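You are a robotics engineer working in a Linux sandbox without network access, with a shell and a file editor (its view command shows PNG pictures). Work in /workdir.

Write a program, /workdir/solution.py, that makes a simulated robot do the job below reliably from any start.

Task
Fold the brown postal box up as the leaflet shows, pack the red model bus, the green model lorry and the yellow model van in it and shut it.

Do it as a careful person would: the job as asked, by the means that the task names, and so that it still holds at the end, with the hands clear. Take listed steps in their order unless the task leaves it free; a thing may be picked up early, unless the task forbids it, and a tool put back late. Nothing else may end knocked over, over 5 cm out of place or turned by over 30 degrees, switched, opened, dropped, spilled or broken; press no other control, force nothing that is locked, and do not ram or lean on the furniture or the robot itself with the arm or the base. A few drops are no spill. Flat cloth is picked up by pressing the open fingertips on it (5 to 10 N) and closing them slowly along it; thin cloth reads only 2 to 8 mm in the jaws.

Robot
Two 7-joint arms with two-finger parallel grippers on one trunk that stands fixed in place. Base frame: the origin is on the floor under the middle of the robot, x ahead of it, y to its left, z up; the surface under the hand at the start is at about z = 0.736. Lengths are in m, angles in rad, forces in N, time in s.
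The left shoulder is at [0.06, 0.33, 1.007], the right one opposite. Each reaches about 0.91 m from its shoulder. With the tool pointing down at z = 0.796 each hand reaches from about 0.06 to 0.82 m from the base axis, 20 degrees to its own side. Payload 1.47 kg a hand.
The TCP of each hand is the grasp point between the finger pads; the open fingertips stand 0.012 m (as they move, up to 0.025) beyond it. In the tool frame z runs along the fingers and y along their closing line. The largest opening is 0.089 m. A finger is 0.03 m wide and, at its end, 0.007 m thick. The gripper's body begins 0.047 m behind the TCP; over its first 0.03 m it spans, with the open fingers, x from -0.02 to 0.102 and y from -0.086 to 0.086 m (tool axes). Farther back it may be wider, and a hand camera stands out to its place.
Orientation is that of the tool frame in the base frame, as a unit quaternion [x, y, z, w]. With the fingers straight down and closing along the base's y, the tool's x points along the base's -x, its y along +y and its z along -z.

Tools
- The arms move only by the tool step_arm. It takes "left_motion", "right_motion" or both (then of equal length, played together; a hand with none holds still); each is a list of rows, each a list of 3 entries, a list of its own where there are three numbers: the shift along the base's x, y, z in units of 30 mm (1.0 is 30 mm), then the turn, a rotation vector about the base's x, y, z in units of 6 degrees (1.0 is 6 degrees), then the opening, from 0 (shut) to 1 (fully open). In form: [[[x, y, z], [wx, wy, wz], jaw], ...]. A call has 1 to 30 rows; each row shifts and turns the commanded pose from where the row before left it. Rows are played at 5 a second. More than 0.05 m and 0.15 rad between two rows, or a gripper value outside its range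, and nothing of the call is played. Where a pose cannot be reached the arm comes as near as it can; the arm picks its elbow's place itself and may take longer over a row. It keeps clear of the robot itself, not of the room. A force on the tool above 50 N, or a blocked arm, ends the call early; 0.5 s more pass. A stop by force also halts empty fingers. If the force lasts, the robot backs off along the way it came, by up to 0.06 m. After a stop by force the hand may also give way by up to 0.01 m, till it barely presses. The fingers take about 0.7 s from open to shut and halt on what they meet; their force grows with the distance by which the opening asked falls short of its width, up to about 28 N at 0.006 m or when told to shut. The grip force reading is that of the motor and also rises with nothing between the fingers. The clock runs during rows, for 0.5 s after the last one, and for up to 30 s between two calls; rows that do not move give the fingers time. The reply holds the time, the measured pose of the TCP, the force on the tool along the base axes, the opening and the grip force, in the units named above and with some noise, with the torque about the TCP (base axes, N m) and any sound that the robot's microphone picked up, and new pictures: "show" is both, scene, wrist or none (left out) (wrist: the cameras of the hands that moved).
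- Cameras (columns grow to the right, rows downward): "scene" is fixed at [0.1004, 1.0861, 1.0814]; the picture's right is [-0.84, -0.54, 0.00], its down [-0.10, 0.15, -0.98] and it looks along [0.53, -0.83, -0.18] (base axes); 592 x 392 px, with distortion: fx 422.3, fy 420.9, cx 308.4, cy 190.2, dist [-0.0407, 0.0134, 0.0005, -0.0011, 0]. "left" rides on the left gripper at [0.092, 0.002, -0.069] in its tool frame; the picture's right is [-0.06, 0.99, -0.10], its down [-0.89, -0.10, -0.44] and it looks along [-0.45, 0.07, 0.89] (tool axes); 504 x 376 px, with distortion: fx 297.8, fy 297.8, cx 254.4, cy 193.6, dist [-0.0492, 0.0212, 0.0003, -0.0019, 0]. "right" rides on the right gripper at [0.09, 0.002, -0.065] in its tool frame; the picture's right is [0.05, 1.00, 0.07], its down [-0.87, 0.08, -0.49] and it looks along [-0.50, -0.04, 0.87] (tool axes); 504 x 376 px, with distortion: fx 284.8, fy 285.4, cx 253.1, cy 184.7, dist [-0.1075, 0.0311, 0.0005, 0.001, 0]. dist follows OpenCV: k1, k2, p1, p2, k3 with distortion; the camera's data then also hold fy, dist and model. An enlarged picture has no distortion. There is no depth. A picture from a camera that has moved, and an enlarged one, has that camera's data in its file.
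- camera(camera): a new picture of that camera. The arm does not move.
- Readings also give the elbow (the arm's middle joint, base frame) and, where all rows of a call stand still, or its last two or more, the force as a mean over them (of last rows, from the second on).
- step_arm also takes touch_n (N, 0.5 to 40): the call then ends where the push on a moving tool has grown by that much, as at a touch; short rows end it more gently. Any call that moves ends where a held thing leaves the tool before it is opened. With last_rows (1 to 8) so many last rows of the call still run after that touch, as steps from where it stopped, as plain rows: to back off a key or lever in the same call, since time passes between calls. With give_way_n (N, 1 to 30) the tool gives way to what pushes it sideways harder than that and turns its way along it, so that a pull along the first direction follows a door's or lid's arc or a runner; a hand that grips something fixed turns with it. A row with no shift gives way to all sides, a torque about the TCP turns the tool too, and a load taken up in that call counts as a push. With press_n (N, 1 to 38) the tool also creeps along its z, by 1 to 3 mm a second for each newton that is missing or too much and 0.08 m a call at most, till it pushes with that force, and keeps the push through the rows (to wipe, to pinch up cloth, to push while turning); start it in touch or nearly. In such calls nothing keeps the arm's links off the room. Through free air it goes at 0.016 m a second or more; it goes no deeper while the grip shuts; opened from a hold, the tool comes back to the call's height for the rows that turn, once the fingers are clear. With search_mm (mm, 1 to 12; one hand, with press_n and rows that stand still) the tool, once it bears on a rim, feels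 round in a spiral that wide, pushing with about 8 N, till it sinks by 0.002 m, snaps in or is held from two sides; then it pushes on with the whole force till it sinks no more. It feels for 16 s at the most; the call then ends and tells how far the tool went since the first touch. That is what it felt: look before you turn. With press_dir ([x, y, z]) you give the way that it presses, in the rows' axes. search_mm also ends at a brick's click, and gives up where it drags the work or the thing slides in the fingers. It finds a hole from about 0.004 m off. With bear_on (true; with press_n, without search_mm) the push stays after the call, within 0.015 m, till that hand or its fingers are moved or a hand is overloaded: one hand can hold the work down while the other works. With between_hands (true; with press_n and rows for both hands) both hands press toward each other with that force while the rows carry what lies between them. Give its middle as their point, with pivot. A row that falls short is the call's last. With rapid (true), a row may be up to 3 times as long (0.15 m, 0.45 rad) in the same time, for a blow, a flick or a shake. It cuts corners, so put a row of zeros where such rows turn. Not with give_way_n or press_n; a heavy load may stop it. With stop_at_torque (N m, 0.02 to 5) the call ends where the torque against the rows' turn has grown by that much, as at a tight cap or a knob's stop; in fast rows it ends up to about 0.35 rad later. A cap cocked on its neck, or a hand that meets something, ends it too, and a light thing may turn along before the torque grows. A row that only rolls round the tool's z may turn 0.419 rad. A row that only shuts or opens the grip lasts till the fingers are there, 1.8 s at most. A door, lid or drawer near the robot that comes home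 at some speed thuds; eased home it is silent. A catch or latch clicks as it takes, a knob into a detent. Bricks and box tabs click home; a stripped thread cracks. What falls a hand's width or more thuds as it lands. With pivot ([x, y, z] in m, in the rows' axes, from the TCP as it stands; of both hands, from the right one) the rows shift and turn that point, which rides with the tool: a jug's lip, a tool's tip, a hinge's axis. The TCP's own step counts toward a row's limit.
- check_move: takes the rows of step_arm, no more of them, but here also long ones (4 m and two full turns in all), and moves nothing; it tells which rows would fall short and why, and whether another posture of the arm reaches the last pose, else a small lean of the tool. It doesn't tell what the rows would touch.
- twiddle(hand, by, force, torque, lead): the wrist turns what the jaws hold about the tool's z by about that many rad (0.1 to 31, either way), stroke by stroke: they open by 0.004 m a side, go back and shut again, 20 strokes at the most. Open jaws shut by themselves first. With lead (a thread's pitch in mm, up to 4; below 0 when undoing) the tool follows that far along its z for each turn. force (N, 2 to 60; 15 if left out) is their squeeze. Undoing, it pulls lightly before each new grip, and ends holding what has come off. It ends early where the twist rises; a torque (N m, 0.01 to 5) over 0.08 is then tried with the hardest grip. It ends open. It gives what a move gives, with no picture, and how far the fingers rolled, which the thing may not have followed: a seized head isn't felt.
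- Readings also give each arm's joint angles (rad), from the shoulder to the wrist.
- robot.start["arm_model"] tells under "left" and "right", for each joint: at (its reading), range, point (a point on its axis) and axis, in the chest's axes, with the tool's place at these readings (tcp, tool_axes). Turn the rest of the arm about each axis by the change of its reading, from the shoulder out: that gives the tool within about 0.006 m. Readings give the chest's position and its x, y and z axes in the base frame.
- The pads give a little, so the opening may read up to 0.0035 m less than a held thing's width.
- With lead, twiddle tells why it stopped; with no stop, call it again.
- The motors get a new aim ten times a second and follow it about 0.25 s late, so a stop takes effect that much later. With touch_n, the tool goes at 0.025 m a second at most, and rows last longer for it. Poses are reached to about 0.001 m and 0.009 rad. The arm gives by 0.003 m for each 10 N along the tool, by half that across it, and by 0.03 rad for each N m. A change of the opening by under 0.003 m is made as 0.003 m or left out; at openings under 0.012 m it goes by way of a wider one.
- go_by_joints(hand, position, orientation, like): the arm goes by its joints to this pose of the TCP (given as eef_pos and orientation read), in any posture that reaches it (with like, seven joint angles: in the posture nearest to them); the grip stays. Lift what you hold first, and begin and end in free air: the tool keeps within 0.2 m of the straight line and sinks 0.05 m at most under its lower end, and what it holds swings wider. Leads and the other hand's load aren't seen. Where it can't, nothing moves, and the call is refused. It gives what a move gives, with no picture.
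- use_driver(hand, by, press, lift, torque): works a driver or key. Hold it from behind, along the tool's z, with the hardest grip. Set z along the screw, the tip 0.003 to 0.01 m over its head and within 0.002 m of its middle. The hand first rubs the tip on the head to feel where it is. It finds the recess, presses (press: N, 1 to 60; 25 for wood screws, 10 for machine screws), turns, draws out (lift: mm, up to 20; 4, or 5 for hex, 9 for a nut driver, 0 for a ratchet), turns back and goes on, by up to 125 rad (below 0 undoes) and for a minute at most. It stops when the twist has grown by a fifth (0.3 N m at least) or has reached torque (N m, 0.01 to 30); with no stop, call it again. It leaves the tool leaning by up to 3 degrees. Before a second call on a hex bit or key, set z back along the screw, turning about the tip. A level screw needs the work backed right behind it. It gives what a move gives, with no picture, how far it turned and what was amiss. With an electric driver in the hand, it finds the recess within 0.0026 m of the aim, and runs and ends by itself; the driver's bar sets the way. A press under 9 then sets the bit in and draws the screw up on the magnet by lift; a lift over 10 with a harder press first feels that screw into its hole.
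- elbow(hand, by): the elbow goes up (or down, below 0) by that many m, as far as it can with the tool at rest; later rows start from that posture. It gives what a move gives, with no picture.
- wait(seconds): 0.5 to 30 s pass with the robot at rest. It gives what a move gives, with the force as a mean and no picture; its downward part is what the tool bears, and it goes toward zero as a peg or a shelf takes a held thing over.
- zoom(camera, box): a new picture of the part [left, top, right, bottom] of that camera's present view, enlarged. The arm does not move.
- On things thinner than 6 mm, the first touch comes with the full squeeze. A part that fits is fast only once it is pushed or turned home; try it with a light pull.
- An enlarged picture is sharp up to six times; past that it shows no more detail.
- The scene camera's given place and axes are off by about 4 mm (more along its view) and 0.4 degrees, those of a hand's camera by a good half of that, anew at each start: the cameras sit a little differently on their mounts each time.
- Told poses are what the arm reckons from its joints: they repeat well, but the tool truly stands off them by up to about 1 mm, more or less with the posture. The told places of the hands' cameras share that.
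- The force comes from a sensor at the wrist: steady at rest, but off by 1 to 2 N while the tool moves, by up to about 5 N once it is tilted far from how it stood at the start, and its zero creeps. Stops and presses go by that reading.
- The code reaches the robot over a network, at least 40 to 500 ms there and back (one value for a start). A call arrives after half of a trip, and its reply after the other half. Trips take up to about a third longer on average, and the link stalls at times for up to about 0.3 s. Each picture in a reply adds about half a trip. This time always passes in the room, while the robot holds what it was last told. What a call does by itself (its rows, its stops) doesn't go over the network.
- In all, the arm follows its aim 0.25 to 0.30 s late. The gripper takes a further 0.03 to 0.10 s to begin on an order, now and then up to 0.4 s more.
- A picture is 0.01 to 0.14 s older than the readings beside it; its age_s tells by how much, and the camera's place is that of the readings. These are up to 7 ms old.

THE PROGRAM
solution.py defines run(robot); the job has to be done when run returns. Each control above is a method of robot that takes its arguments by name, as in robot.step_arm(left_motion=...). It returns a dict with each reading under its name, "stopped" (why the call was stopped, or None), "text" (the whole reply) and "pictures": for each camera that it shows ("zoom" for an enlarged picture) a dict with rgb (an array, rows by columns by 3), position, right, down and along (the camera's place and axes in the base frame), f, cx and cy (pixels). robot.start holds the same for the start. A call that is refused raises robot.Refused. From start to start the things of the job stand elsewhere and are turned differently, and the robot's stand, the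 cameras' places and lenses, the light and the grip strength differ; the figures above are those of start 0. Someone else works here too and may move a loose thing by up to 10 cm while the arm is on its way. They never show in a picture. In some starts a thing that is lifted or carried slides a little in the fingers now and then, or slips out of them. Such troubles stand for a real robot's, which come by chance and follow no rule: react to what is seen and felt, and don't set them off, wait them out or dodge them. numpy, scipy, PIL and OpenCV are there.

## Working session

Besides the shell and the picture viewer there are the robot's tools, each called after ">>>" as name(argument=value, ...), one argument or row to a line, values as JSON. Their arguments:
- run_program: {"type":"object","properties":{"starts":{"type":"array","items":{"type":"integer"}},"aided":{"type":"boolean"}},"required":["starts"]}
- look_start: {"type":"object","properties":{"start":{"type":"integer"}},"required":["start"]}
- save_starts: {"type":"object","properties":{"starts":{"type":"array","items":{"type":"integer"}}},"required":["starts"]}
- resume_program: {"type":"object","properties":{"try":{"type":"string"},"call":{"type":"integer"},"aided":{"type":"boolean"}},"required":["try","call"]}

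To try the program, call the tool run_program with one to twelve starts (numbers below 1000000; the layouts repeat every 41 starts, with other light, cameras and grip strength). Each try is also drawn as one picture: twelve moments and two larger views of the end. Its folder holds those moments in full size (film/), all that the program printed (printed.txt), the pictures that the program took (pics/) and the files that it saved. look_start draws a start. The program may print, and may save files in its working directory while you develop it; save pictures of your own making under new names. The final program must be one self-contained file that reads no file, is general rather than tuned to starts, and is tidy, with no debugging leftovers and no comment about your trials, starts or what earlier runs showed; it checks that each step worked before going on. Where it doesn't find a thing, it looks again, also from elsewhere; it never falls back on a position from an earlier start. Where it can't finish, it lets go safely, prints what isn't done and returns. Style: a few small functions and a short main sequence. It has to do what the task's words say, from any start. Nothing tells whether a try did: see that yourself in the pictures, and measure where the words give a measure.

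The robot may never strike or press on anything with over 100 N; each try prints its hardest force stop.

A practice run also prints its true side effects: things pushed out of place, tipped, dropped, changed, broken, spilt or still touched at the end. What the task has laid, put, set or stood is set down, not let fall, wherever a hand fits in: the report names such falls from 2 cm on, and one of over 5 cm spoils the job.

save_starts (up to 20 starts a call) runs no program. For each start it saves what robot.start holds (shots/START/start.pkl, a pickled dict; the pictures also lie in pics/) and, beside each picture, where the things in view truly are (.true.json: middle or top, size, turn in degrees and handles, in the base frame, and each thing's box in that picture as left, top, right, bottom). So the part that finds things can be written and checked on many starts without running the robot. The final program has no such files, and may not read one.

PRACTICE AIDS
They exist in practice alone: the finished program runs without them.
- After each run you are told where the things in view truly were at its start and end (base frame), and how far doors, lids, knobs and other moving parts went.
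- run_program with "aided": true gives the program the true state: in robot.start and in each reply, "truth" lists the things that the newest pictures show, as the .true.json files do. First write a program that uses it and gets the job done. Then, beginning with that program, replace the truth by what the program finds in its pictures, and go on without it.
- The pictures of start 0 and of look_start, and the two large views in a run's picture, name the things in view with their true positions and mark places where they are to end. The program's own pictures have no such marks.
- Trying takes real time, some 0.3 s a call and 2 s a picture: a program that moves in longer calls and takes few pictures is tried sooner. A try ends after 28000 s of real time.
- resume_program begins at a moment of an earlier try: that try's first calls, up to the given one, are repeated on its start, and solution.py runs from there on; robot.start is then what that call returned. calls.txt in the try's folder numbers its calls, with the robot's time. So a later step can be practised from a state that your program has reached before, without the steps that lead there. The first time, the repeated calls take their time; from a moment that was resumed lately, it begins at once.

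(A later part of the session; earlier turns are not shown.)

>>> run_program(
  starts=[1,2,9,10,11,13,14,15,16,17,18,20],
  aided=true,
)

```text
start 1: the program ran to its end; ended at 876 s after 333 calls; force stops 0; side effects: none; picture: runs/046_start1/film.png
truly, at the start (base frame, m): brown postal box middle [0.415, 0.256, 0.749], turned -71.0 degrees; red model bus middle [0.52, 0.014, 0.766], turned 96.0 degrees; brown postal box inside top [0.416, 0.256, 0.75], turned -71.0 degrees; green model lorry middle [0.457, -0.015, 0.766], turned 43.0 degrees; yellow model van middle [0.395, 0.018, 0.767], turned -97.0 degrees; model board middle [0.45, 0.0, 0.751], turned -92.0 degrees; brown postal box right front ear middle [0.36, 0.118, 0.749], turned to -0.0 degrees (shut 90.0, open 0.0); brown postal box left side middle [0.378, 0.362, 0.749], turned to -0.0 degrees (shut 90.0, open 0.0); brown postal box right side middle [0.452, 0.15, 0.749], turned to -0.0 degrees (shut 90.0, open 0.0); brown postal box left back ear middle [0.469, 0.393, 0.749], turned to 0.0 degrees (shut 90.0, open 0.0); brown postal box back wall middle [0.507, 0.288, 0.749], turned to -0.0 degrees (shut 90.0, open 0.0); brown postal box left front ear middle [0.286, 0.329, 0.749], turned to -0.0 degrees (shut 90.0, open 0.0); brown postal box front wall middle [0.323, 0.224, 0.749], turned to -0.0 degrees (shut 90.0, open 0.0); brown postal box left lid wing middle [0.563, 0.415, 0.749], turned to 0.0 degrees (shut 90.0, open 0.0); brown postal box lid middle [0.593, 0.318, 0.749], turned to 0.0 degrees (shut 90.0, open 0.0); brown postal box right back ear middle [0.543, 0.182, 0.749], turned to 0.0 degrees (shut 90.0, open 0.0)
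truly, at the end (base frame, m): brown postal box middle [0.448, 0.209, 0.749], turned -97.0 degrees; brown postal box lid middle [0.455, 0.208, 0.8], turned to 91.8 degrees (shut 90.0, open 0.0); brown postal box left lid wing middle [0.462, 0.287, 0.781], turned to 97.5 degrees (shut 90.0, open 0.0); brown postal box left side middle [0.459, 0.295, 0.774], turned to 89.6 degrees (shut 90.0, open 0.0); brown postal box wall top middle [0.38, 0.218, 0.8], turned to 85.7 degrees (shut 90.0, open 0.0); brown postal box back wall middle [0.52, 0.199, 0.774], turned to 87.5 degrees (shut 90.0, open 0.0); brown postal box right lid wing middle [0.442, 0.13, 0.781], turned to 98.1 degrees (shut 90.0, open 0.0); brown postal box lid flap middle [0.388, 0.216, 0.78], turned to 87.8 degrees (shut 90.0, open 0.0); brown postal box right side middle [0.437, 0.123, 0.774], turned to 89.4 degrees (shut 90.0, open 0.0); model board middle [0.45, 0.0, 0.751], turned -92.0 degrees; brown postal box inner wall middle [0.384, 0.217, 0.775], turned to 93.5 degrees (shut 90.0, open 0.0); brown postal box front wall middle [0.377, 0.218, 0.774], turned to 89.5 degrees (shut 90.0, open 0.0)
truly, parts that move: brown postal box right front ear turns from 90 (shut) to 0 (open) degrees: -0 at the start, -54.2 to 157.9 on the way, 89.6 at the end; brown postal box left side turns from 90 (shut) to 0 (open) degrees: -0 at the start, -0 to 147.8 on the way, 89.6 at the end; brown postal box right side turns from 90 (shut) to 0 (open) degrees: -0 at the start, -0 to 153.5 on the way, 89.4 at the end; brown postal box left back ear turns from 90 (shut) to 0 (open) degrees: 0 at the start, -31.7 to 158.8 on the way, 89.4 at the end; brown postal box back wall turns from 90 (shut) to 0 (open) degrees: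 -0 at the start, -0.8 to 90.5 on the way, 87.5 at the end; brown postal box left front ear turns from 90 (shut) to 0 (open) degrees: -0 at the start, -31.8 to 158.9 on the way, 89.6 at the end; brown postal box front wall turns from 90 (shut) to 0 (open) degrees: -0 at the start, -0 to 90.6 on the way, 89.5 at the end; brown postal box left lid wing turns from 90 (shut) to 0 (open) degrees: 0 at the start, 0 to 166.1 on the way, 97.5 at the end

start 2: the program ran to its end; ended at 846 s after 345 calls; force stops 0; side effects: none; picture: runs/046_start2/film.png
truly, at the start (base frame, m): brown postal box middle [0.458, 0.094, 0.742], turned -129.0 degrees; red model bus middle [0.392, -0.259, 0.761], turned 13.0 degrees; brown postal box inside top [0.459, 0.093, 0.743], turned -129.0 degrees; green model lorry middle [0.407, -0.21, 0.76], turned 0.0 degrees; yellow model van middle [0.413, -0.161, 0.761], turned -155.0 degrees; brown postal box front wall middle [0.382, 0.156, 0.742], turned to -0.0 degrees (shut 90.0, open 0.0); brown postal box back wall middle [0.534, 0.033, 0.742], turned to -0.0 degrees (shut 90.0, open 0.0); brown postal box right side middle [0.388, 0.007, 0.742], turned to -0.0 degrees (shut 90.0, open 0.0); brown postal box left side middle [0.528, 0.182, 0.742], turned to -0.0 degrees (shut 90.0, open 0.0); brown postal box wall top middle [0.36, 0.174, 0.742], turned to -0.0 degrees (shut 90.0, open 0.0); brown postal box right front ear middle [0.312, 0.069, 0.742], turned to -0.0 degrees (shut 90.0, open 0.0); brown postal box right back ear middle [0.463, -0.053, 0.742], turned to 0.0 degrees (shut 90.0, open 0.0); brown postal box left front ear middle [0.453, 0.243, 0.742], turned to -0.0 degrees (shut 90.0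, open 0.0); brown postal box inner wall middle [0.338, 0.192, 0.742], turned to -0.0 degrees (shut 90.0, open 0.0); brown postal box left back ear middle [0.604, 0.121, 0.742], turned to 0.0 degrees (shut 90.0, open 0.0); brown postal box lid middle [0.605, -0.024, 0.742], turned to 0.0 degrees (shut 90.0, open 0.0)
truly, at the end (base frame, m): brown postal box middle [0.347, 0.043, 0.742], turned -89.0 degrees; brown postal box right lid wing middle [0.352, -0.037, 0.775], turned to 96.6 degrees (shut 90.0, open 0.0); brown postal box left lid wing middle [0.35, 0.123, 0.775], turned to 97.2 degrees (shut 90.0, open 0.0); brown postal box right side middle [0.348, -0.044, 0.767], turned to 89.4 degrees (shut 90.0, open 0.0); brown postal box left side middle [0.346, 0.13, 0.767], turned to 89.5 degrees (shut 90.0, open 0.0); brown postal box lid middle [0.354, 0.043, 0.794], turned to 91.6 degrees (shut 90.0, open 0.0); brown postal box back wall middle [0.42, 0.044, 0.767], turned to 87.5 degrees (shut 90.0, open 0.0); brown postal box wall top middle [0.279, 0.043, 0.793], turned to 86.1 degrees (shut 90.0, open 0.0); model board middle [0.409, -0.198, 0.745], turned -177.0 degrees; brown postal box lid flap middle [0.287, 0.043, 0.774], turned to 88.0 degrees (shut 90.0, open 0.0); brown postal box inner wall middle [0.282, 0.043, 0.768], turned to 93.1 degrees (shut 90.0, open 0.0); brown postal box front wall middle [0.275, 0.042, 0.767], turned to 89.4 degrees (shut 90.0, open 0.0); small yellow t-shirt middle [0.491, 0.505, 0.77], its own corners (two of the hem, then the upper outer ends) [[0.437, 0.487, 0.742], [0.448, 0.55, 0.742], [0.47, 0.6, 0.741], [0.536, 0.488, 0.741]], the middle of its top edge [0.478, 0.556, 0.773], 21% lying open; postal box leaflet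 middle [0.7, 0.428, 0.873], turned -86.0 degrees
truly, parts that move: brown postal box front wall turns from 90 (shut) to 0 (open) degrees: -0 at the start, -0 to 90.6 on the way, 89.4 at the end; brown postal box back wall turns from 90 (shut) to 0 (open) degrees: -0 at the start, -0.1 to 90.5 on the way, 87.5 at the end; brown postal box right side turns from 90 (shut) to 0 (open) degrees: -0 at the start, -0 to 151.4 on the way, 89.4 at the end; brown postal box left side turns from 90 (shut) to 0 (open) degrees: -0 at the start, -0 to 148.7 on the way, 89.5 at the end; brown postal box wall top turns from 90 (shut) to 0 (open) degrees: -0 at the start, -0 to 87.3 on the way, 86.1 at the end; brown postal box right front ear turns from 90 (shut) to 0 (open) degrees: -0 at the start, -46.8 to 158.7 on the way, 89.6 at the end; brown postal box right back ear turns from 90 (shut) to 0 (open) degrees: 0 at the start, -46.7 to 158.1 on the way, 89.4 at the end; brown postal box left front ear turns from 90 (shut) to 0 (open) degrees: -0 at the start, -35.7 to 158.6 on the way, 89.6 at the end

start 9: the program ran to its end; ended at 865 s after 364 calls; force stops 0; side effects: none; picture: runs/046_start9/film.png
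truly, at the start (base frame, m): brown postal box middle [0.463, 0.141, 0.747], turned 8.0 degrees; red model bus middle [0.522, -0.145, 0.765], turned 91.0 degrees; brown postal box inside top [0.463, 0.143, 0.748], turned 8.0 degrees; green model lorry middle [0.463, -0.134, 0.765], turned 81.0 degrees; yellow model van middle [0.382, -0.151, 0.766], turned 152.0 degrees; model board middle [0.445, -0.144, 0.75], turned -84.0 degrees; brown postal box left side middle [0.352, 0.125, 0.747], turned to -0.0 degrees (shut 90.0, open 0.0); brown postal box back wall middle [0.45, 0.237, 0.747], turned to -0.0 degrees (shut 90.0, open 0.0); brown postal box front wall middle [0.477, 0.045, 0.747], turned to -0.0 degrees (shut 90.0, open 0.0); brown postal box inner wall middle [0.485, -0.012, 0.747], turned to -0.0 degrees (shut 90.0, open 0.0); brown postal box left back ear middle [0.339, 0.221, 0.747], turned to 0.0 degrees (shut 90.0, open 0.0); brown postal box wall top middle [0.481, 0.016, 0.747], turned to -0.0 degrees (shut 90.0, open 0.0); brown postal box right side middle [0.574, 0.157, 0.747], turned to -0.0 degrees (shut 90.0, open 0.0); brown postal box left front ear middle [0.366, 0.029, 0.747], turned to -0.0 degrees (shut 90.0, open 0.0); brown postal box right back ear middle [0.561, 0.252, 0.747], turned to 0.0 degrees (shut 90.0, open 0.0); brown postal box right front ear middle [0.588, 0.06, 0.747], turned to -0.0 degrees (shut 90.0, open 0.0)
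truly, at the end (base frame, m): brown postal box left lid wing middle [0.361, 0.163, 0.779], turned to 96.3 degrees (shut 90.0, open 0.0); brown postal box right lid wing middle [0.362, 0.003, 0.779], turned to 97.3 degrees (shut 90.0, open 0.0); brown postal box left side middle [0.357, 0.169, 0.772], turned to 89.6 degrees (shut 90.0, open 0.0); brown postal box right side middle [0.358, -0.004, 0.772], turned to 89.5 degrees (shut 90.0, open 0.0); brown postal box lid middle [0.365, 0.083, 0.798], turned to 92.2 degrees (shut 90.0, open 0.0); brown postal box back wall middle [0.43, 0.083, 0.772], turned to 87.5 degrees (shut 90.0, open 0.0); brown postal box wall top middle [0.289, 0.082, 0.798], turned to 86.8 degrees (shut 90.0, open 0.0); model board middle [0.445, -0.148, 0.75], turned -85.0 degrees; brown postal box lid flap middle [0.297, 0.082, 0.777], turned to 87.5 degrees (shut 90.0, open 0.0); brown postal box inner wall middle [0.293, 0.082, 0.773], turned to 92.4 degrees (shut 90.0, open 0.0); brown postal box front wall middle [0.286, 0.082, 0.772], turned to 89.4 degrees (shut 90.0, open 0.0); small yellow t-shirt middle [0.502, 0.586, 0.775], its own corners (two of the hem, then the upper outer ends) [[0.449, 0.568, 0.747], [0.459, 0.631, 0.746], [0.481, 0.681, 0.746], [0.547, 0.57, 0.746]], the middle of its top edge [0.489, 0.637, 0.778], 21% lying open
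truly, parts that move: brown postal box left side turns from 90 (shut) to 0 (open) degrees: -0 at the start, -0 to 149.4 on the way, 89.6 at the end; brown postal box back wall turns from 90 (shut) to 0 (open) degrees: -0 at the start, -0 to 90.5 on the way, 87.5 at the end; brown postal box front wall turns from 90 (shut) to 0 (open) degrees: -0 at the start, -0 to 90.6 on the way, 89.4 at the end; brown postal box inner wall turns from 90 (shut) to 0 (open) degrees: -0 at the start, -0 to 138.4 on the way, 92.4 at the end; brown postal box left back ear turns from 90 (shut) to 0 (open) degrees: 0 at the start, -38.5 to 160.3 on the way, 89.4 at the end; brown postal box wall top turns from 90 (shut) to 0 (open) degrees: -0 at the start, -0.3 to 88 on the way, 86.8 at the end; brown postal box right side turns from 90 (shut) to 0 (open) degrees: -0 at the start, -0 to 148.8 on the way, 89.5 at the end; brown postal box left front ear turns from 90 (shut) to 0 (open) degrees: -0 at the start, -38.6 to 158 on the way, 89.6 at the end

start 10: the program ran to its end; ended at 833 s after 339 calls; force stops 0; side effects: none; picture: runs/046_start10/film.png
truly, at the start (base frame, m): brown postal box middle [0.493, 0.104, 0.739], turned -89.0 degrees; red model bus middle [0.558, -0.148, 0.759], turned 84.0 degrees; brown postal box inside top [0.495, 0.104, 0.74], turned -89.0 degrees; green model lorry middle [0.505, -0.127, 0.758], turned 84.0 degrees; yellow model van middle [0.441, -0.12, 0.758], turned 61.0 degrees; light tent light switch middle [0.447, -0.49, 0.842], turned to -10.0 degrees (shut -10.0, open 10.0); model board middle [0.492, -0.129, 0.742], turned -108.0 degrees; brown postal box wall top middle [0.367, 0.101, 0.739], turned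 to -0.0 degrees (shut 90.0, open 0.0); brown postal box front wall middle [0.396, 0.101, 0.739], turned to -0.0 degrees (shut 90.0, open 0.0); brown postal box inner wall middle [0.339, 0.1, 0.739], turned to -0.0 degrees (shut 90.0, open 0.0); brown postal box left front ear middle [0.393, 0.213, 0.739], turned to -0.0 degrees (shut 90.0, open 0.0); brown postal box left side middle [0.491, 0.216, 0.739], turned to -0.0 degrees (shut 90.0, open 0.0); brown postal box right front ear middle [0.398, -0.011, 0.739], turned to -0.0 degrees (shut 90.0, open 0.0); brown postal box right side middle [0.496, -0.009, 0.739], turned to -0.0 degrees (shut 90.0, open 0.0); brown postal box right back ear middle [0.593, -0.006, 0.739], turned to 0.0 degrees (shut 90.0, open 0.0); brown postal box back wall middle [0.591, 0.106, 0.739], turned to -0.0 degrees (shut 90.0, open 0.0)
truly, at the end (base frame, m): brown postal box left lid wing middle [0.377, 0.187, 0.771], turned to 95.9 degrees (shut 90.0, open 0.0); brown postal box right lid wing middle [0.375, 0.029, 0.771], turned to 100.8 degrees (shut 90.0, open 0.0); brown postal box left side middle [0.373, 0.194, 0.764], turned to 89.4 degrees (shut 90.0, open 0.0); brown postal box right side middle [0.371, 0.021, 0.764], turned to 89.4 degrees (shut 90.0, open 0.0); brown postal box lid middle [0.379, 0.107, 0.79], turned to 92.5 degrees (shut 90.0, open 0.0); brown postal box back wall middle [0.445, 0.107, 0.764], turned to 87.6 degrees (shut 90.0, open 0.0); brown postal box wall top middle [0.304, 0.108, 0.79], turned to 86.7 degrees (shut 90.0, open 0.0); brown postal box lid flap middle [0.312, 0.108, 0.769], turned to 87.2 degrees (shut 90.0, open 0.0); brown postal box inner wall middle [0.307, 0.108, 0.765], turned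 to 92.4 degrees (shut 90.0, open 0.0); model board middle [0.492, -0.129, 0.742], turned -108.0 degrees; brown postal box front wall middle [0.3, 0.108, 0.764], turned to 89.4 degrees (shut 90.0, open 0.0)
truly, parts that move: light tent light switch turns from -10 (shut) to 10 (open) degrees: -10 at the start, -10 to -10 on the way, -10 at the end; brown postal box wall top turns from 90 (shut) to 0 (open) degrees: -0 at the start, -0.5 to 88.1 on the way, 86.7 at the end; brown postal box front wall turns from 90 (shut) to 0 (open) degrees: -0 at the start, -0 to 90.6 on the way, 89.4 at the end; brown postal box inner wall turns from 90 (shut) to 0 (open) degrees: -0 at the start, -0 to 142.5 on the way, 92.4 at the end; brown postal box left front ear turns from 90 (shut) to 0 (open) degrees: -0 at the start, -41.9 to 158.6 on the way, 89.6 at the end; brown postal box left side turns from 90 (shut) to 0 (open) degrees: -0 at the start, -0 to 150.2 on the way, 89.4 at the end; brown postal box right front ear turns from 90 (shut) to 0 (open) degrees: -0 at the start, -50.6 to 158.9 on the way, 89.6 at the end; brown postal box right side turns from 90 (shut) to 0 (open) degrees: -0 at the start, -0 to 152.5 on the way, 89.4 at the end

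start 11: the program ran to its end; ended at 974 s after 440 calls; force stops 0; side effects: none; picture: runs/046_start11/film.png
truly, at the start (base frame, m): brown postal box middle [0.576, 0.028, 0.745], turned 46.0 degrees; red model bus middle [0.455, -0.193, 0.763], turned -149.0 degrees; brown postal box inside top [0.575, 0.029, 0.747], turned 46.0 degrees; green model lorry middle [0.478, -0.249, 0.763], turned 77.0 degrees; yellow model van middle [0.518, -0.272, 0.764], turned 74.0 degrees; model board middle [0.486, -0.247, 0.748], turned 24.0 degrees; brown postal box left lid wing middle [0.367, 0.088, 0.745], turned to 0.0 degrees (shut 90.0, open 0.0); brown postal box left back ear middle [0.429, 0.014, 0.745], turned to 0.0 degrees (shut 90.0, open 0.0); brown postal box lid middle [0.44, 0.159, 0.745], turned to 0.0 degrees (shut 90.0, open 0.0); brown postal box back wall middle [0.506, 0.095, 0.745], turned to -0.0 degrees (shut 90.0, open 0.0); brown postal box left side middle [0.498, -0.053, 0.745], turned to -0.0 degrees (shut 90.0, open 0.0); brown postal box lid flap middle [0.377, 0.22, 0.745], turned to 0.0 degrees (shut 90.0, open 0.0); brown postal box left front ear middle [0.569, -0.12, 0.745], turned to -0.0 degrees (shut 90.0, open 0.0); brown postal box right lid wing middle [0.508, 0.234, 0.745], turned to 0.0 degrees (shut 90.0, open 0.0); brown postal box right back ear middle [0.584, 0.176, 0.745], turned to 0.0 degrees (shut 90.0, open 0.0); brown postal box right side middle [0.654, 0.109, 0.745], turned to -0.0 degrees (shut 90.0, open 0.0)
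truly, at the end (base frame, m): brown postal box middle [0.372, 0.108, 0.745], turned -90.0 degrees; red model bus middle [0.455, -0.193, 0.763], turned -149.0 degrees; brown postal box inside top [0.374, 0.108, 0.747], turned -90.0 degrees; green model lorry middle [0.477, -0.25, 0.763], turned 75.0 degrees; yellow model van middle [0.518, -0.272, 0.764], turned 74.0 degrees; brown postal box left lid wing middle [0.534, 0.188, 0.827], turned to 99.7 degrees (shut 90.0, open 0.0); brown postal box right lid wing middle [0.536, 0.031, 0.827], turned to 100.6 degrees (shut 90.0, open 0.0); brown postal box right side middle [0.373, 0.021, 0.771], turned to 89.0 degrees (shut 90.0, open 0.0); brown postal box left side middle [0.372, 0.195, 0.771], turned to 89.0 degrees (shut 90.0, open 0.0); brown postal box left back ear middle [0.443, 0.167, 0.771], turned to 84.1 degrees (shut 90.0, open 0.0); brown postal box right back ear middle [0.444, 0.05, 0.771], turned to 84.0 degrees (shut 90.0, open 0.0); brown postal box lid flap middle [0.598, 0.11, 0.867], turned to 57.5 degrees (shut 90.0, open 0.0); brown postal box lid middle [0.543, 0.109, 0.81], turned to -0.6 degrees (shut 90.0, open 0.0); brown postal box wall top middle [0.304, 0.107, 0.797], turned to 86.5 degrees (shut 90.0, open 0.0); brown postal box back wall middle [0.465, 0.108, 0.76], turned to 33.4 degrees (shut 90.0, open 0.0); brown postal box inner wall middle [0.308, 0.107, 0.772], turned to 92.7 degrees (shut 90.0, open 0.0)
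truly, parts that move: brown postal box left lid wing turns from 90 (shut) to 0 (open) degrees: 0 at the start, 0 to 169.9 on the way, 99.7 at the end; brown postal box left back ear turns from 90 (shut) to 0 (open) degrees: 0 at the start, -38.9 to 159.9 on the way, 84.1 at the end; brown postal box lid turns from 90 (shut) to 0 (open) degrees: 0 at the start, -0.6 to 8.4 on the way, -0.6 at the end; brown postal box back wall turns from 90 (shut) to 0 (open) degrees: -0 at the start, -0.5 to 83.5 on the way, 33.4 at the end; brown postal box left side turns from 90 (shut) to 0 (open) degrees: -0 at the start, -0 to 149.5 on the way, 89 at the end; brown postal box lid flap turns from 90 (shut) to 0 (open) degrees: 0 at the start, 0 to 138 on the way, 57.5 at the end; brown postal box left front ear turns from 90 (shut) to 0 (open) degrees: -0 at the start, -39 to 159.4 on the way, 89.6 at the end; brown postal box right lid wing turns from 90 (shut) to 0 (open) degrees: 0 at the start, 0 to 171.7 on the way, 100.6 at the end

start 13: the program ran to its end; ended at 811 s after 370 calls; force stops 0; side effects: none; picture: runs/046_start13/film.png
truly, at the start (base frame, m): brown postal box middle [0.5, 0.122, 0.749], turned 13.0 degrees; red model bus middle [0.466, -0.129, 0.769], turned -52.0 degrees; brown postal box inside top [0.5, 0.123, 0.751], turned 13.0 degrees; green model lorry middle [0.408, -0.156, 0.767], turned 138.0 degrees; yellow model van middle [0.396, -0.229, 0.768], turned 121.0 degrees; model board middle [0.42, -0.184, 0.752], turned -43.0 degrees; brown postal box left back ear middle [0.369, 0.19, 0.749], turned to 0.0 degrees (shut 90.0, open 0.0); brown postal box back wall middle [0.478, 0.216, 0.749], turned to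 -0.0 degrees (shut 90.0, open 0.0); brown postal box left side middle [0.391, 0.096, 0.749], turned to -0.0 degrees (shut 90.0, open 0.0); brown postal box left lid wing middle [0.357, 0.285, 0.749], turned to 0.0 degrees (shut 90.0, open 0.0); brown postal box lid middle [0.457, 0.306, 0.749], turned to 0.0 degrees (shut 90.0, open 0.0); brown postal box right back ear middle [0.587, 0.242, 0.749], turned to 0.0 degrees (shut 90.0, open 0.0); brown postal box left front ear middle [0.414, 0.001, 0.749], turned to -0.0 degrees (shut 90.0, open 0.0); brown postal box front wall middle [0.523, 0.027, 0.749], turned to -0.0 degrees (shut 90.0, open 0.0); brown postal box right side middle [0.609, 0.148, 0.749], turned to -0.0 degrees (shut 90.0, open 0.0); brown postal box right lid wing middle [0.554, 0.332, 0.749], turned to 0.0 degrees (shut 90.0, open 0.0)
truly, at the end (base frame, m): brown postal box left lid wing middle [0.36, 0.165, 0.783], turned to 98.6 degrees (shut 90.0, open 0.0); brown postal box right lid wing middle [0.361, 0.006, 0.783], turned to 96.4 degrees (shut 90.0, open 0.0); brown postal box left side middle [0.356, 0.172, 0.775], turned to 89.5 degrees (shut 90.0, open 0.0); brown postal box right side middle [0.357, -0.001, 0.775], turned to 89.5 degrees (shut 90.0, open 0.0); brown postal box lid middle [0.364, 0.086, 0.802], turned to 91.1 degrees (shut 90.0, open 0.0); brown postal box back wall middle [0.429, 0.086, 0.775], turned to 87.4 degrees (shut 90.0, open 0.0); brown postal box wall top middle [0.288, 0.085, 0.801], turned to 85.8 degrees (shut 90.0, open 0.0); brown postal box lid flap middle [0.296, 0.085, 0.783], turned to 88.4 degrees (shut 90.0, open 0.0); brown postal box inner wall middle [0.292, 0.085, 0.776], turned to 93.4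 degrees (shut 90.0, open 0.0); model board middle [0.42, -0.184, 0.752], turned -43.0 degrees; brown postal box front wall middle [0.285, 0.085, 0.775], turned to 89.4 degrees (shut 90.0, open 0.0)
truly, parts that move: brown postal box left back ear turns from 90 (shut) to 0 (open) degrees: 0 at the start, -27.9 to 159.8 on the way, 89.4 at the end; brown postal box back wall turns from 90 (shut) to 0 (open) degrees: -0 at the start, -0.5 to 90.5 on the way, 87.4 at the end; brown postal box left side turns from 90 (shut) to 0 (open) degrees: -0 at the start, -0 to 146.7 on the way, 89.5 at the end; brown postal box left lid wing turns from 90 (shut) to 0 (open) degrees: 0 at the start, 0 to 168.6 on the way, 98.6 at the end; brown postal box lid turns from 90 (shut) to 0 (open) degrees: 0 at the start, -0.3 to 91.9 on the way, 91.1 at the end; brown postal box right back ear turns from 90 (shut) to 0 (open) degrees: 0 at the start, -35 to 158.3 on the way, 89.4 at the end; brown postal box left front ear turns from 90 (shut) to 0 (open) degrees: -0 at the start, -27.9 to 162.3 on the way, 89.6 at the end; brown postal box front wall turns from 90 (shut) to 0 (open) degrees: -0 at the start, -0 to 90.6 on the way, 89.4 at the end

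start 14: the program ran to its end; ended at 727 s after 323 calls; force stops 0; side effects: none; picture: runs/046_start14/film.png
truly, at the start (base frame, m): brown postal box middle [0.475, 0.155, 0.741], turned -107.0 degrees; red model bus middle [0.503, -0.203, 0.759], turned 132.0 degrees; brown postal box inside top [0.476, 0.154, 0.742], turned -107.0 degrees; green model lorry middle [0.457, -0.246, 0.759], turned -55.0 degrees; yellow model van middle [0.567, -0.183, 0.76], turned -62.0 degrees; brown postal box front wall middle [0.382, 0.184, 0.741], turned to -0.0 degrees (shut 90.0, open 0.0); brown postal box wall top middle [0.354, 0.192, 0.741], turned to -0.0 degrees (shut 90.0, open 0.0); brown postal box inner wall middle [0.327, 0.201, 0.741], turned to -0.0 degrees (shut 90.0, open 0.0); brown postal box left front ear middle [0.415, 0.291, 0.741], turned to -0.0 degrees (shut 90.0, open 0.0); brown postal box left side middle [0.508, 0.262, 0.741], turned to -0.0 degrees (shut 90.0, open 0.0); brown postal box right front ear middle [0.348, 0.077, 0.741], turned to -0.0 degrees (shut 90.0, open 0.0); brown postal box right side middle [0.441, 0.048, 0.741], turned to -0.0 degrees (shut 90.0, open 0.0); brown postal box back wall middle [0.568, 0.126, 0.741], turned to -0.0 degrees (shut 90.0, open 0.0); brown postal box left back ear middle [0.6, 0.233, 0.741], turned to 0.0 degrees (shut 90.0, open 0.0); brown postal box right back ear middle [0.534, 0.019, 0.741], turned to 0.0 degrees (shut 90.0, open 0.0); model board middle [0.507, -0.212, 0.744], turned 114.0 degrees
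truly, at the end (base frame, m): brown postal box right lid wing middle [0.372, 0.036, 0.773], turned to 96.2 degrees (shut 90.0, open 0.0); brown postal box left lid wing middle [0.369, 0.196, 0.773], turned to 96.7 degrees (shut 90.0, open 0.0); brown postal box right side middle [0.368, 0.029, 0.767], turned to 89.5 degrees (shut 90.0, open 0.0); brown postal box left side middle [0.365, 0.203, 0.767], turned to 89.5 degrees (shut 90.0, open 0.0); brown postal box lid middle [0.374, 0.116, 0.792], turned to 92.4 degrees (shut 90.0, open 0.0); brown postal box back wall middle [0.439, 0.117, 0.767], turned to 87.5 degrees (shut 90.0, open 0.0); brown postal box wall top middle [0.298, 0.115, 0.792], turned to 85.2 degrees (shut 90.0, open 0.0); brown postal box lid flap middle [0.306, 0.115, 0.771], turned to 87.3 degrees (shut 90.0, open 0.0); brown postal box inner wall middle [0.302, 0.115, 0.767], turned to 94.0 degrees (shut 90.0, open 0.0); brown postal box front wall middle [0.295, 0.115, 0.767], turned to 89.5 degrees (shut 90.0, open 0.0); model board middle [0.507, -0.212, 0.744], turned 114.0 degrees
truly, parts that move: brown postal box front wall turns from 90 (shut) to 0 (open) degrees: -0 at the start, -0 to 90.6 on the way, 89.5 at the end; brown postal box wall top turns from 90 (shut) to 0 (open) degrees: -0 at the start, -1 to 86.7 on the way, 85.2 at the end; brown postal box inner wall turns from 90 (shut) to 0 (open) degrees: -0 at the start, -0 to 144.2 on the way, 94 at the end; brown postal box left front ear turns from 90 (shut) to 0 (open) degrees: -0 at the start, -30.9 to 159.3 on the way, 89.6 at the end; brown postal box left side turns from 90 (shut) to 0 (open) degrees: -0 at the start, -0 to 147.6 on the way, 89.5 at the end; brown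 postal box right front ear turns from 90 (shut) to 0 (open) degrees: -0 at the start, -37.2 to 159.8 on the way, 89.6 at the end; brown postal box right side turns from 90 (shut) to 0 (open) degrees: -0 at the start, -0 to 149 on the way, 89.5 at the end; brown postal box back wall turns from 90 (shut) to 0 (open) degrees: -0 at the start, -0.9 to 90.5 on the way, 87.5 at the end

start 15: the program ran to its end; ended at 733 s after 324 calls; force stops 0; side effects: none; picture: runs/046_start15/film.png
truly, at the start (base frame, m): brown postal box middle [0.497, 0.066, 0.739], turned -95.0 degrees; red model bus middle [0.481, -0.18, 0.759], turned -120.0 degrees; brown postal box inside top [0.499, 0.065, 0.741], turned -95.0 degrees; green model lorry middle [0.426, -0.191, 0.759], turned 84.0 degrees; yellow model van middle [0.366, -0.149, 0.757], turned -159.0 degrees; brown postal box front wall middle [0.4, 0.075, 0.739], turned to -0.0 degrees (shut 90.0, open 0.0); model board middle [0.422, -0.162, 0.742], turned -86.0 degrees; brown postal box left front ear middle [0.411, 0.186, 0.739], turned to -0.0 degrees (shut 90.0, open 0.0); brown postal box wall top middle [0.372, 0.078, 0.739], turned to -0.0 degrees (shut 90.0, open 0.0); brown postal box left side middle [0.508, 0.177, 0.739], turned to -0.0 degrees (shut 90.0, open 0.0); brown postal box inner wall middle [0.343, 0.08, 0.739], turned to -0.0 degrees (shut 90.0, open 0.0); brown postal box back wall middle [0.594, 0.056, 0.739], turned to -0.0 degrees (shut 90.0, open 0.0); brown postal box right front ear middle [0.389, -0.037, 0.739], turned to -0.0 degrees (shut 90.0, open 0.0); brown postal box right side middle [0.486, -0.046, 0.739], turned to -0.0 degrees (shut 90.0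, open 0.0); brown postal box left back ear middle [0.604, 0.168, 0.739], turned to 0.0 degrees (shut 90.0, open 0.0); brown postal box right back ear middle [0.583, -0.055, 0.739], turned to 0.0 degrees (shut 90.0, open 0.0)
truly, at the end (base frame, m): brown postal box right lid wing middle [0.373, 0.037, 0.772], turned to 97.1 degrees (shut 90.0, open 0.0); brown postal box left lid wing middle [0.372, 0.196, 0.772], turned to 98.1 degrees (shut 90.0, open 0.0); brown postal box right side middle [0.369, 0.03, 0.765], turned to 89.4 degrees (shut 90.0, open 0.0); brown postal box left side middle [0.368, 0.204, 0.765], turned to 89.4 degrees (shut 90.0, open 0.0); brown postal box lid middle [0.376, 0.117, 0.791], turned to 91.8 degrees (shut 90.0, open 0.0); brown postal box back wall middle [0.441, 0.117, 0.765], turned to 87.5 degrees (shut 90.0, open 0.0); brown postal box wall top middle [0.3, 0.117, 0.79], turned to 86.5 degrees (shut 90.0, open 0.0); brown postal box lid flap middle [0.309, 0.117, 0.771], turned to 87.9 degrees (shut 90.0, open 0.0); brown postal box inner wall middle [0.304, 0.117, 0.765], turned to 92.7 degrees (shut 90.0, open 0.0); brown postal box front wall middle [0.297, 0.117, 0.765], turned to 89.4 degrees (shut 90.0, open 0.0); model board middle [0.422, -0.162, 0.742], turned -86.0 degrees
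truly, parts that move: brown postal box front wall turns from 90 (shut) to 0 (open) degrees: -0 at the start, -0 to 90.6 on the way, 89.4 at the end; brown postal box left front ear turns from 90 (shut) to 0 (open) degrees: -0 at the start, -35.6 to 158.8 on the way, 89.6 at the end; brown postal box wall top turns from 90 (shut) to 0 (open) degrees: -0 at the start, -1.9 to 87.9 on the way, 86.5 at the end; brown postal box left side turns from 90 (shut) to 0 (open) degrees: -0 at the start, -0 to 148.6 on the way, 89.4 at the end; brown postal box inner wall turns from 90 (shut) to 0 (open) degrees: -0 at the start, -0 to 144.4 on the way, 92.7 at the end; brown postal box back wall turns from 90 (shut) to 0 (open) degrees: -0 at the start, -0.3 to 90.5 on the way, 87.5 at the end; brown postal box right front ear turns from 90 (shut) to 0 (open) degrees: -0 at the start, -40.7 to 158.7 on the way, 89.6 at the end; brown postal box right side turns from 90 (shut) to 0 (open) degrees: -0 at the start, -0 to 149.8 on the way, 89.4 at the end

start 16: the program ran to its end; ended at 789 s after 345 calls; force stops 0; side effects: none; picture: runs/046_start16/film.png
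truly, at the start (base frame, m): brown postal box middle [0.466, 0.165, 0.75], turned -75.0 degrees; red model bus middle [0.493, -0.156, 0.769], turned -4.0 degrees; brown postal box inside top [0.468, 0.165, 0.752], turned -75.0 degrees; green model lorry middle [0.506, -0.108, 0.77], turned -27.0 degrees; yellow model van middle [0.486, -0.034, 0.769], turned -24.0 degrees; brown postal box left side middle [0.437, 0.273, 0.75], turned to -0.0 degrees (shut 90.0, open 0.0); brown postal box left front ear middle [0.343, 0.248, 0.75], turned to -0.0 degrees (shut 90.0, open 0.0); brown postal box front wall middle [0.372, 0.14, 0.75], turned to -0.0 degrees (shut 90.0, open 0.0); brown postal box wall top middle [0.344, 0.133, 0.75], turned to -0.0 degrees (shut 90.0, open 0.0); brown postal box inner wall middle [0.317, 0.125, 0.75], turned to -0.0 degrees (shut 90.0, open 0.0); brown postal box left back ear middle [0.531, 0.298, 0.75], turned to 0.0 degrees (shut 90.0, open 0.0); brown postal box back wall middle [0.56, 0.19, 0.75], turned to -0.0 degrees (shut 90.0, open 0.0); brown postal box right side middle [0.495, 0.057, 0.75], turned to -0.0 degrees (shut 90.0, open 0.0); brown postal box right front ear middle [0.401, 0.032, 0.75], turned to -0.0 degrees (shut 90.0, open 0.0); model board middle [0.497, -0.102, 0.753], turned 177.0 degrees; brown postal box right back ear middle [0.588, 0.082, 0.75], turned to 0.0 degrees (shut 90.0, open 0.0)
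truly, at the end (base frame, m): brown postal box left lid wing middle [0.428, 0.232, 0.782], turned to 96.5 degrees (shut 90.0, open 0.0); brown postal box right lid wing middle [0.429, 0.072, 0.782], turned to 94.7 degrees (shut 90.0, open 0.0); brown postal box left side middle [0.424, 0.239, 0.776], turned to 89.4 degrees (shut 90.0, open 0.0); brown postal box right side middle [0.425, 0.066, 0.776], turned to 89.4 degrees (shut 90.0, open 0.0); brown postal box lid middle [0.432, 0.152, 0.801], turned to 92.3 degrees (shut 90.0, open 0.0); brown postal box back wall middle [0.497, 0.152, 0.776], turned to 87.5 degrees (shut 90.0, open 0.0); brown postal box wall top middle [0.356, 0.152, 0.801], turned to 86.7 degrees (shut 90.0, open 0.0); brown postal box lid flap middle [0.364, 0.152, 0.78], turned to 87.4 degrees (shut 90.0, open 0.0); brown postal box inner wall middle [0.36, 0.152, 0.776], turned to 92.5 degrees (shut 90.0, open 0.0); brown postal box front wall middle [0.353, 0.152, 0.776], turned to 89.4 degrees (shut 90.0, open 0.0); model board middle [0.497, -0.102, 0.753], turned 177.0 degrees
truly, parts that move: brown postal box left side turns from 90 (shut) to 0 (open) degrees: -0 at the start, -0 to 148 on the way, 89.4 at the end; brown postal box left front ear turns from 90 (shut) to 0 (open) degrees: -0 at the start, -32.7 to 159 on the way, 89.6 at the end; brown postal box front wall turns from 90 (shut) to 0 (open) degrees: -0 at the start, -0 to 90.6 on the way, 89.4 at the end; brown postal box wall top turns from 90 (shut) to 0 (open) degrees: -0 at the start, -0 to 88.1 on the way, 86.7 at the end; brown postal box inner wall turns from 90 (shut) to 0 (open) degrees: -0 at the start, -0 to 134.3 on the way, 92.5 at the end; brown postal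 box left back ear turns from 90 (shut) to 0 (open) degrees: 0 at the start, -32.7 to 159 on the way, 89.4 at the end; brown postal box back wall turns from 90 (shut) to 0 (open) degrees: -0 at the start, -0 to 90.5 on the way, 87.5 at the end; brown postal box right side turns from 90 (shut) to 0 (open) degrees: -0 at the start, -0 to 150.6 on the way, 89.4 at the end

start 17: the program ran to its end; ended at 771 s after 354 calls; force stops 0; side effects: none; picture: runs/046_start17/film.png
truly, at the start (base frame, m): brown postal box middle [0.419, 0.15, 0.741], turned -79.0 degrees; red model bus middle [0.42, -0.1, 0.759], turned -74.0 degrees; brown postal box inside top [0.42, 0.15, 0.743], turned -79.0 degrees; green model lorry middle [0.472, -0.079, 0.759], turned -74.0 degrees; yellow model van middle [0.521, -0.061, 0.76], turned 94.0 degrees; brown postal box left side middle [0.397, 0.26, 0.741], turned to -0.0 degrees (shut 90.0, open 0.0); brown postal box back wall middle [0.514, 0.168, 0.741], turned to -0.0 degrees (shut 90.0, open 0.0); brown postal box left back ear middle [0.492, 0.278, 0.741], turned to 0.0 degrees (shut 90.0, open 0.0); brown postal box front wall middle [0.323, 0.131, 0.741], turned to -0.0 degrees (shut 90.0, open 0.0); brown postal box left front ear middle [0.302, 0.241, 0.741], turned to -0.0 degrees (shut 90.0, open 0.0); brown postal box wall top middle [0.295, 0.126, 0.741], turned to -0.0 degrees (shut 90.0, open 0.0); brown postal box right side middle [0.44, 0.04, 0.741], turned to -0.0 degrees (shut 90.0, open 0.0); model board middle [0.473, -0.087, 0.744], turned 106.0 degrees; brown postal box inner wall middle [0.267, 0.12, 0.741], turned to -0.0 degrees (shut 90.0, open 0.0); brown postal box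 right back ear middle [0.535, 0.058, 0.741], turned to 0.0 degrees (shut 90.0, open 0.0); light tent light switch middle [0.464, -0.423, 0.845], turned to -10.0 degrees (shut -10.0, open 10.0)
truly, at the end (base frame, m): brown postal box left lid wing middle [0.425, 0.226, 0.773], turned to 97.4 degrees (shut 90.0, open 0.0); brown postal box right lid wing middle [0.425, 0.067, 0.773], turned to 96.6 degrees (shut 90.0, open 0.0); brown postal box left side middle [0.421, 0.233, 0.767], turned to 89.5 degrees (shut 90.0, open 0.0); brown postal box right side middle [0.42, 0.06, 0.767], turned to 89.5 degrees (shut 90.0, open 0.0); brown postal box lid middle [0.428, 0.146, 0.792], turned to 92.5 degrees (shut 90.0, open 0.0); brown postal box back wall middle [0.493, 0.146, 0.767], turned to 87.5 degrees (shut 90.0, open 0.0); brown postal box wall top middle [0.352, 0.147, 0.793], turned to 86.4 degrees (shut 90.0, open 0.0); brown postal box lid flap middle [0.361, 0.147, 0.771], turned to 87.2 degrees (shut 90.0, open 0.0); model board middle [0.473, -0.087, 0.744], turned 106.0 degrees; brown postal box inner wall middle [0.356, 0.147, 0.768], turned to 92.8 degrees (shut 90.0, open 0.0); brown postal box front wall middle [0.349, 0.147, 0.767], turned to 89.4 degrees (shut 90.0, open 0.0); postal box leaflet middle [0.711, 0.596, 0.872], turned -86.0 degrees; small yellow t-shirt middle [0.498, 0.653, 0.77], its own corners (two of the hem, then the upper outer ends) [[0.446, 0.632, 0.741], [0.453, 0.695, 0.741], [0.472, 0.746, 0.741], [0.544, 0.639, 0.741]], the middle of its top edge [0.482, 0.703, 0.773], 21% lying open
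truly, parts that move: brown postal box left side turns from 90 (shut) to 0 (open) degrees: -0 at the start, -0 to 146.8 on the way, 89.5 at the end; brown postal box back wall turns from 90 (shut) to 0 (open) degrees: -0 at the start, -0.6 to 90.5 on the way, 87.5 at the end; brown postal box left back ear turns from 90 (shut) to 0 (open) degrees: 0 at the start, -27.9 to 159.4 on the way, 89.4 at the end; brown postal box front wall turns from 90 (shut) to 0 (open) degrees: -0 at the start, -0 to 90.6 on the way, 89.4 at the end; brown postal box left front ear turns from 90 (shut) to 0 (open) degrees: -0 at the start, -27.9 to 160 on the way, 89.6 at the end; brown postal box wall top turns from 90 (shut) to 0 (open) degrees: -0 at the start, -1 to 87.8 on the way, 86.4 at the end; brown postal box right side turns from 90 (shut) to 0 (open) degrees: -0 at the start, -0 to 152.7 on the way, 89.5 at the end; brown postal box inner wall turns from 90 (shut) to 0 (open) degrees: -0 at the start, -0 to 138 on the way, 92.8 at the end

start 18: the program ran to its end; ended at 946 s after 358 calls; force stops 0; side effects: none; picture: runs/046_start18/film.png
truly, at the start (base frame, m): brown postal box middle [0.518, 0.186, 0.738], turned -166.0 degrees; red model bus middle [0.503, -0.198, 0.756], turned 57.0 degrees; brown postal box inside top [0.518, 0.184, 0.74], turned -166.0 degrees; green model lorry middle [0.42, -0.098, 0.757], turned -90.0 degrees; yellow model van middle [0.457, -0.149, 0.757], turned -132.0 degrees; brown postal box front wall middle [0.494, 0.28, 0.738], turned to -0.0 degrees (shut 90.0, open 0.0); model board middle [0.442, -0.164, 0.741], turned -140.0 degrees; brown postal box right side middle [0.409, 0.158, 0.738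], turned to -0.0 degrees (shut 90.0, open 0.0); brown postal box wall top middle [0.487, 0.308, 0.738], turned to -0.0 degrees (shut 90.0, open 0.0); brown postal box back wall middle [0.542, 0.091, 0.738], turned to -0.0 degrees (shut 90.0, open 0.0); brown postal box left side middle [0.627, 0.213, 0.738], turned to -0.0 degrees (shut 90.0, open 0.0); brown postal box right front ear middle [0.385, 0.252, 0.738], turned to -0.0 degrees (shut 90.0, open 0.0); brown postal box inner wall middle [0.48, 0.335, 0.738], turned to -0.0 degrees (shut 90.0, open 0.0); brown postal box left front ear middle [0.602, 0.308, 0.738], turned to -0.0 degrees (shut 90.0, open 0.0); brown postal box right lid wing middle [0.467, -0.026, 0.738], turned to 0.0 degrees (shut 90.0, open 0.0); brown postal box right back ear middle [0.433, 0.064, 0.738], turned to 0.0 degrees (shut 90.0, open 0.0)
truly, at the end (base frame, m): brown postal box right lid wing middle [0.366, 0.019, 0.77], turned to 96.9 degrees (shut 90.0, open 0.0); brown postal box left lid wing middle [0.366, 0.178, 0.77], turned to 97.4 degrees (shut 90.0, open 0.0); brown postal box right side middle [0.362, 0.012, 0.764], turned to 89.5 degrees (shut 90.0, open 0.0); brown postal box left side middle [0.362, 0.185, 0.764], turned to 89.6 degrees (shut 90.0, open 0.0); brown postal box lid middle [0.369, 0.098, 0.789], turned to 92.3 degrees (shut 90.0, open 0.0); brown postal box back wall middle [0.435, 0.099, 0.764], turned to 87.5 degrees (shut 90.0, open 0.0); brown postal box wall top middle [0.293, 0.098, 0.789], turned to 86.1 degrees (shut 90.0, open 0.0); brown postal box lid flap middle [0.302, 0.098, 0.768], turned to 87.4 degrees (shut 90.0, open 0.0); brown postal box inner wall middle [0.297, 0.098, 0.764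], turned to 93.0 degrees (shut 90.0, open 0.0); brown postal box front wall middle [0.29, 0.098, 0.764], turned to 89.4 degrees (shut 90.0, open 0.0); model board middle [0.442, -0.164, 0.741], turned -140.0 degrees
truly, parts that move: brown postal box front wall turns from 90 (shut) to 0 (open) degrees: -0 at the start, -0 to 90.6 on the way, 89.4 at the end; brown postal box right side turns from 90 (shut) to 0 (open) degrees: -0 at the start, -0 to 153.7 on the way, 89.5 at the end; brown postal box wall top turns from 90 (shut) to 0 (open) degrees: -0 at the start, -1.9 to 87.3 on the way, 86.1 at the end; brown postal box back wall turns from 90 (shut) to 0 (open) degrees: -0 at the start, -0 to 90.5 on the way, 87.5 at the end; brown postal box left side turns from 90 (shut) to 0 (open) degrees: -0 at the start, -0 to 147.2 on the way, 89.6 at the end; brown postal box right front ear turns from 90 (shut) to 0 (open) degrees: -0 at the start, -54.9 to 158.5 on the way, 89.6 at the end; brown postal box inner wall turns from 90 (shut) to 0 (open) degrees: -0 at the start, -0 to 143.6 on the way, 93 at the end; brown postal box left front ear turns from 90 (shut) to 0 (open) degrees: -0 at the start, -29.2 to 161.3 on the way, 89.6 at the end

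start 20: the program ran to its end; ended at 814 s after 334 calls; force stops 0; side effects: none; picture: runs/046_start20/film.png
truly, at the start (base frame, m): brown postal box middle [0.451, 0.075, 0.738], turned -68.0 degrees; red model bus middle [0.542, -0.209, 0.757], turned -142.0 degrees; brown postal box inside top [0.452, 0.076, 0.74], turned -68.0 degrees; green model lorry middle [0.585, -0.261, 0.757], turned 66.0 degrees; yellow model van middle [0.612, -0.321, 0.757], turned -126.0 degrees; light tent light switch middle [0.499, -0.54, 0.841], turned to -10.0 degrees (shut -10.0, open 10.0); model board middle [0.576, -0.267, 0.741], turned 41.0 degrees; brown postal box back wall middle [0.541, 0.112, 0.738], turned to -0.0 degrees (shut 90.0, open 0.0); brown postal box front wall middle [0.36, 0.039, 0.738], turned to -0.0 degrees (shut 90.0, open 0.0); brown postal box left side middle [0.408, 0.179, 0.738], turned to -0.0 degrees (shut 90.0, open 0.0); brown postal box right side middle [0.493, -0.029, 0.738], turned to -0.0 degrees (shut 90.0, open 0.0); brown postal box wall top middle [0.334, 0.028, 0.738], turned to -0.0 degrees (shut 90.0, open 0.0); brown postal box left back ear middle [0.498, 0.215, 0.738], turned to 0.0 degrees (shut 90.0, open 0.0); brown postal box right back ear middle [0.582, 0.008, 0.738], turned to 0.0 degrees (shut 90.0, open 0.0); brown postal box left front ear middle [0.318, 0.143, 0.738], turned to -0.0 degrees (shut 90.0, open 0.0); brown postal box right front ear middle [0.402, -0.065, 0.738], turned to -0.0 degrees (shut 90.0, open 0.0)
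truly, at the end (base frame, m): brown postal box right lid wing middle [0.356, -0.005, 0.77], turned to 96.4 degrees (shut 90.0, open 0.0); brown postal box left lid wing middle [0.356, 0.153, 0.77], turned to 99.4 degrees (shut 90.0, open 0.0); brown postal box right side middle [0.352, -0.012, 0.764], turned to 89.4 degrees (shut 90.0, open 0.0); brown postal box left side middle [0.352, 0.161, 0.764], turned to 89.5 degrees (shut 90.0, open 0.0); brown postal box lid middle [0.359, 0.074, 0.789], turned to 92.5 degrees (shut 90.0, open 0.0); brown postal box back wall middle [0.425, 0.075, 0.764], turned to 87.6 degrees (shut 90.0, open 0.0); brown postal box wall top middle [0.283, 0.074, 0.79], turned to 86.0 degrees (shut 90.0, open 0.0); brown postal box lid flap middle [0.292, 0.074, 0.768], turned to 87.2 degrees (shut 90.0, open 0.0); brown postal box inner wall middle [0.287, 0.074, 0.765], turned to 93.1 degrees (shut 90.0, open 0.0); brown postal box front wall middle [0.28, 0.074, 0.764], turned to 89.4 degrees (shut 90.0, open 0.0); model board middle [0.576, -0.267, 0.741], turned 41.0 degrees; small yellow t-shirt middle [0.54, 0.54, 0.767], its own corners (two of the hem, then the upper outer ends) [[0.487, 0.52, 0.738], [0.495, 0.583, 0.738], [0.514, 0.634, 0.738], [0.586, 0.526, 0.738]], the middle of its top edge [0.524, 0.59, 0.77], 21% lying open
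truly, parts that move: light tent light switch turns from -10 (shut) to 10 (open) degrees: -10 at the start, -10 to -10 on the way, -10 at the end; brown postal box back wall turns from 90 (shut) to 0 (open) degrees: -0 at the start, -0.3 to 90.5 on the way, 87.6 at the end; brown postal box front wall turns from 90 (shut) to 0 (open) degrees: -0 at the start, -0 to 90.6 on the way, 89.4 at the end; brown postal box left side turns from 90 (shut) to 0 (open) degrees: -0 at the start, -0 to 152.4 on the way, 89.5 at the end; brown postal box right side turns from 90 (shut) to 0 (open) degrees: -0 at the start, -0 to 149.1 on the way, 89.4 at the end; brown postal box wall top turns from 90 (shut) to 0 (open) degrees: -0 at the start, -1.8 to 87.2 on the way, 86 at the end; brown postal box left back ear turns from 90 (shut) to 0 (open) degrees: 0 at the start, -50.4 to 158.9 on the way, 89.4 at the end; brown postal box right back ear turns from 90 (shut) to 0 (open) degrees: 0 at the start, -37.4 to 158.9 on the way, 89.4 at the end
```

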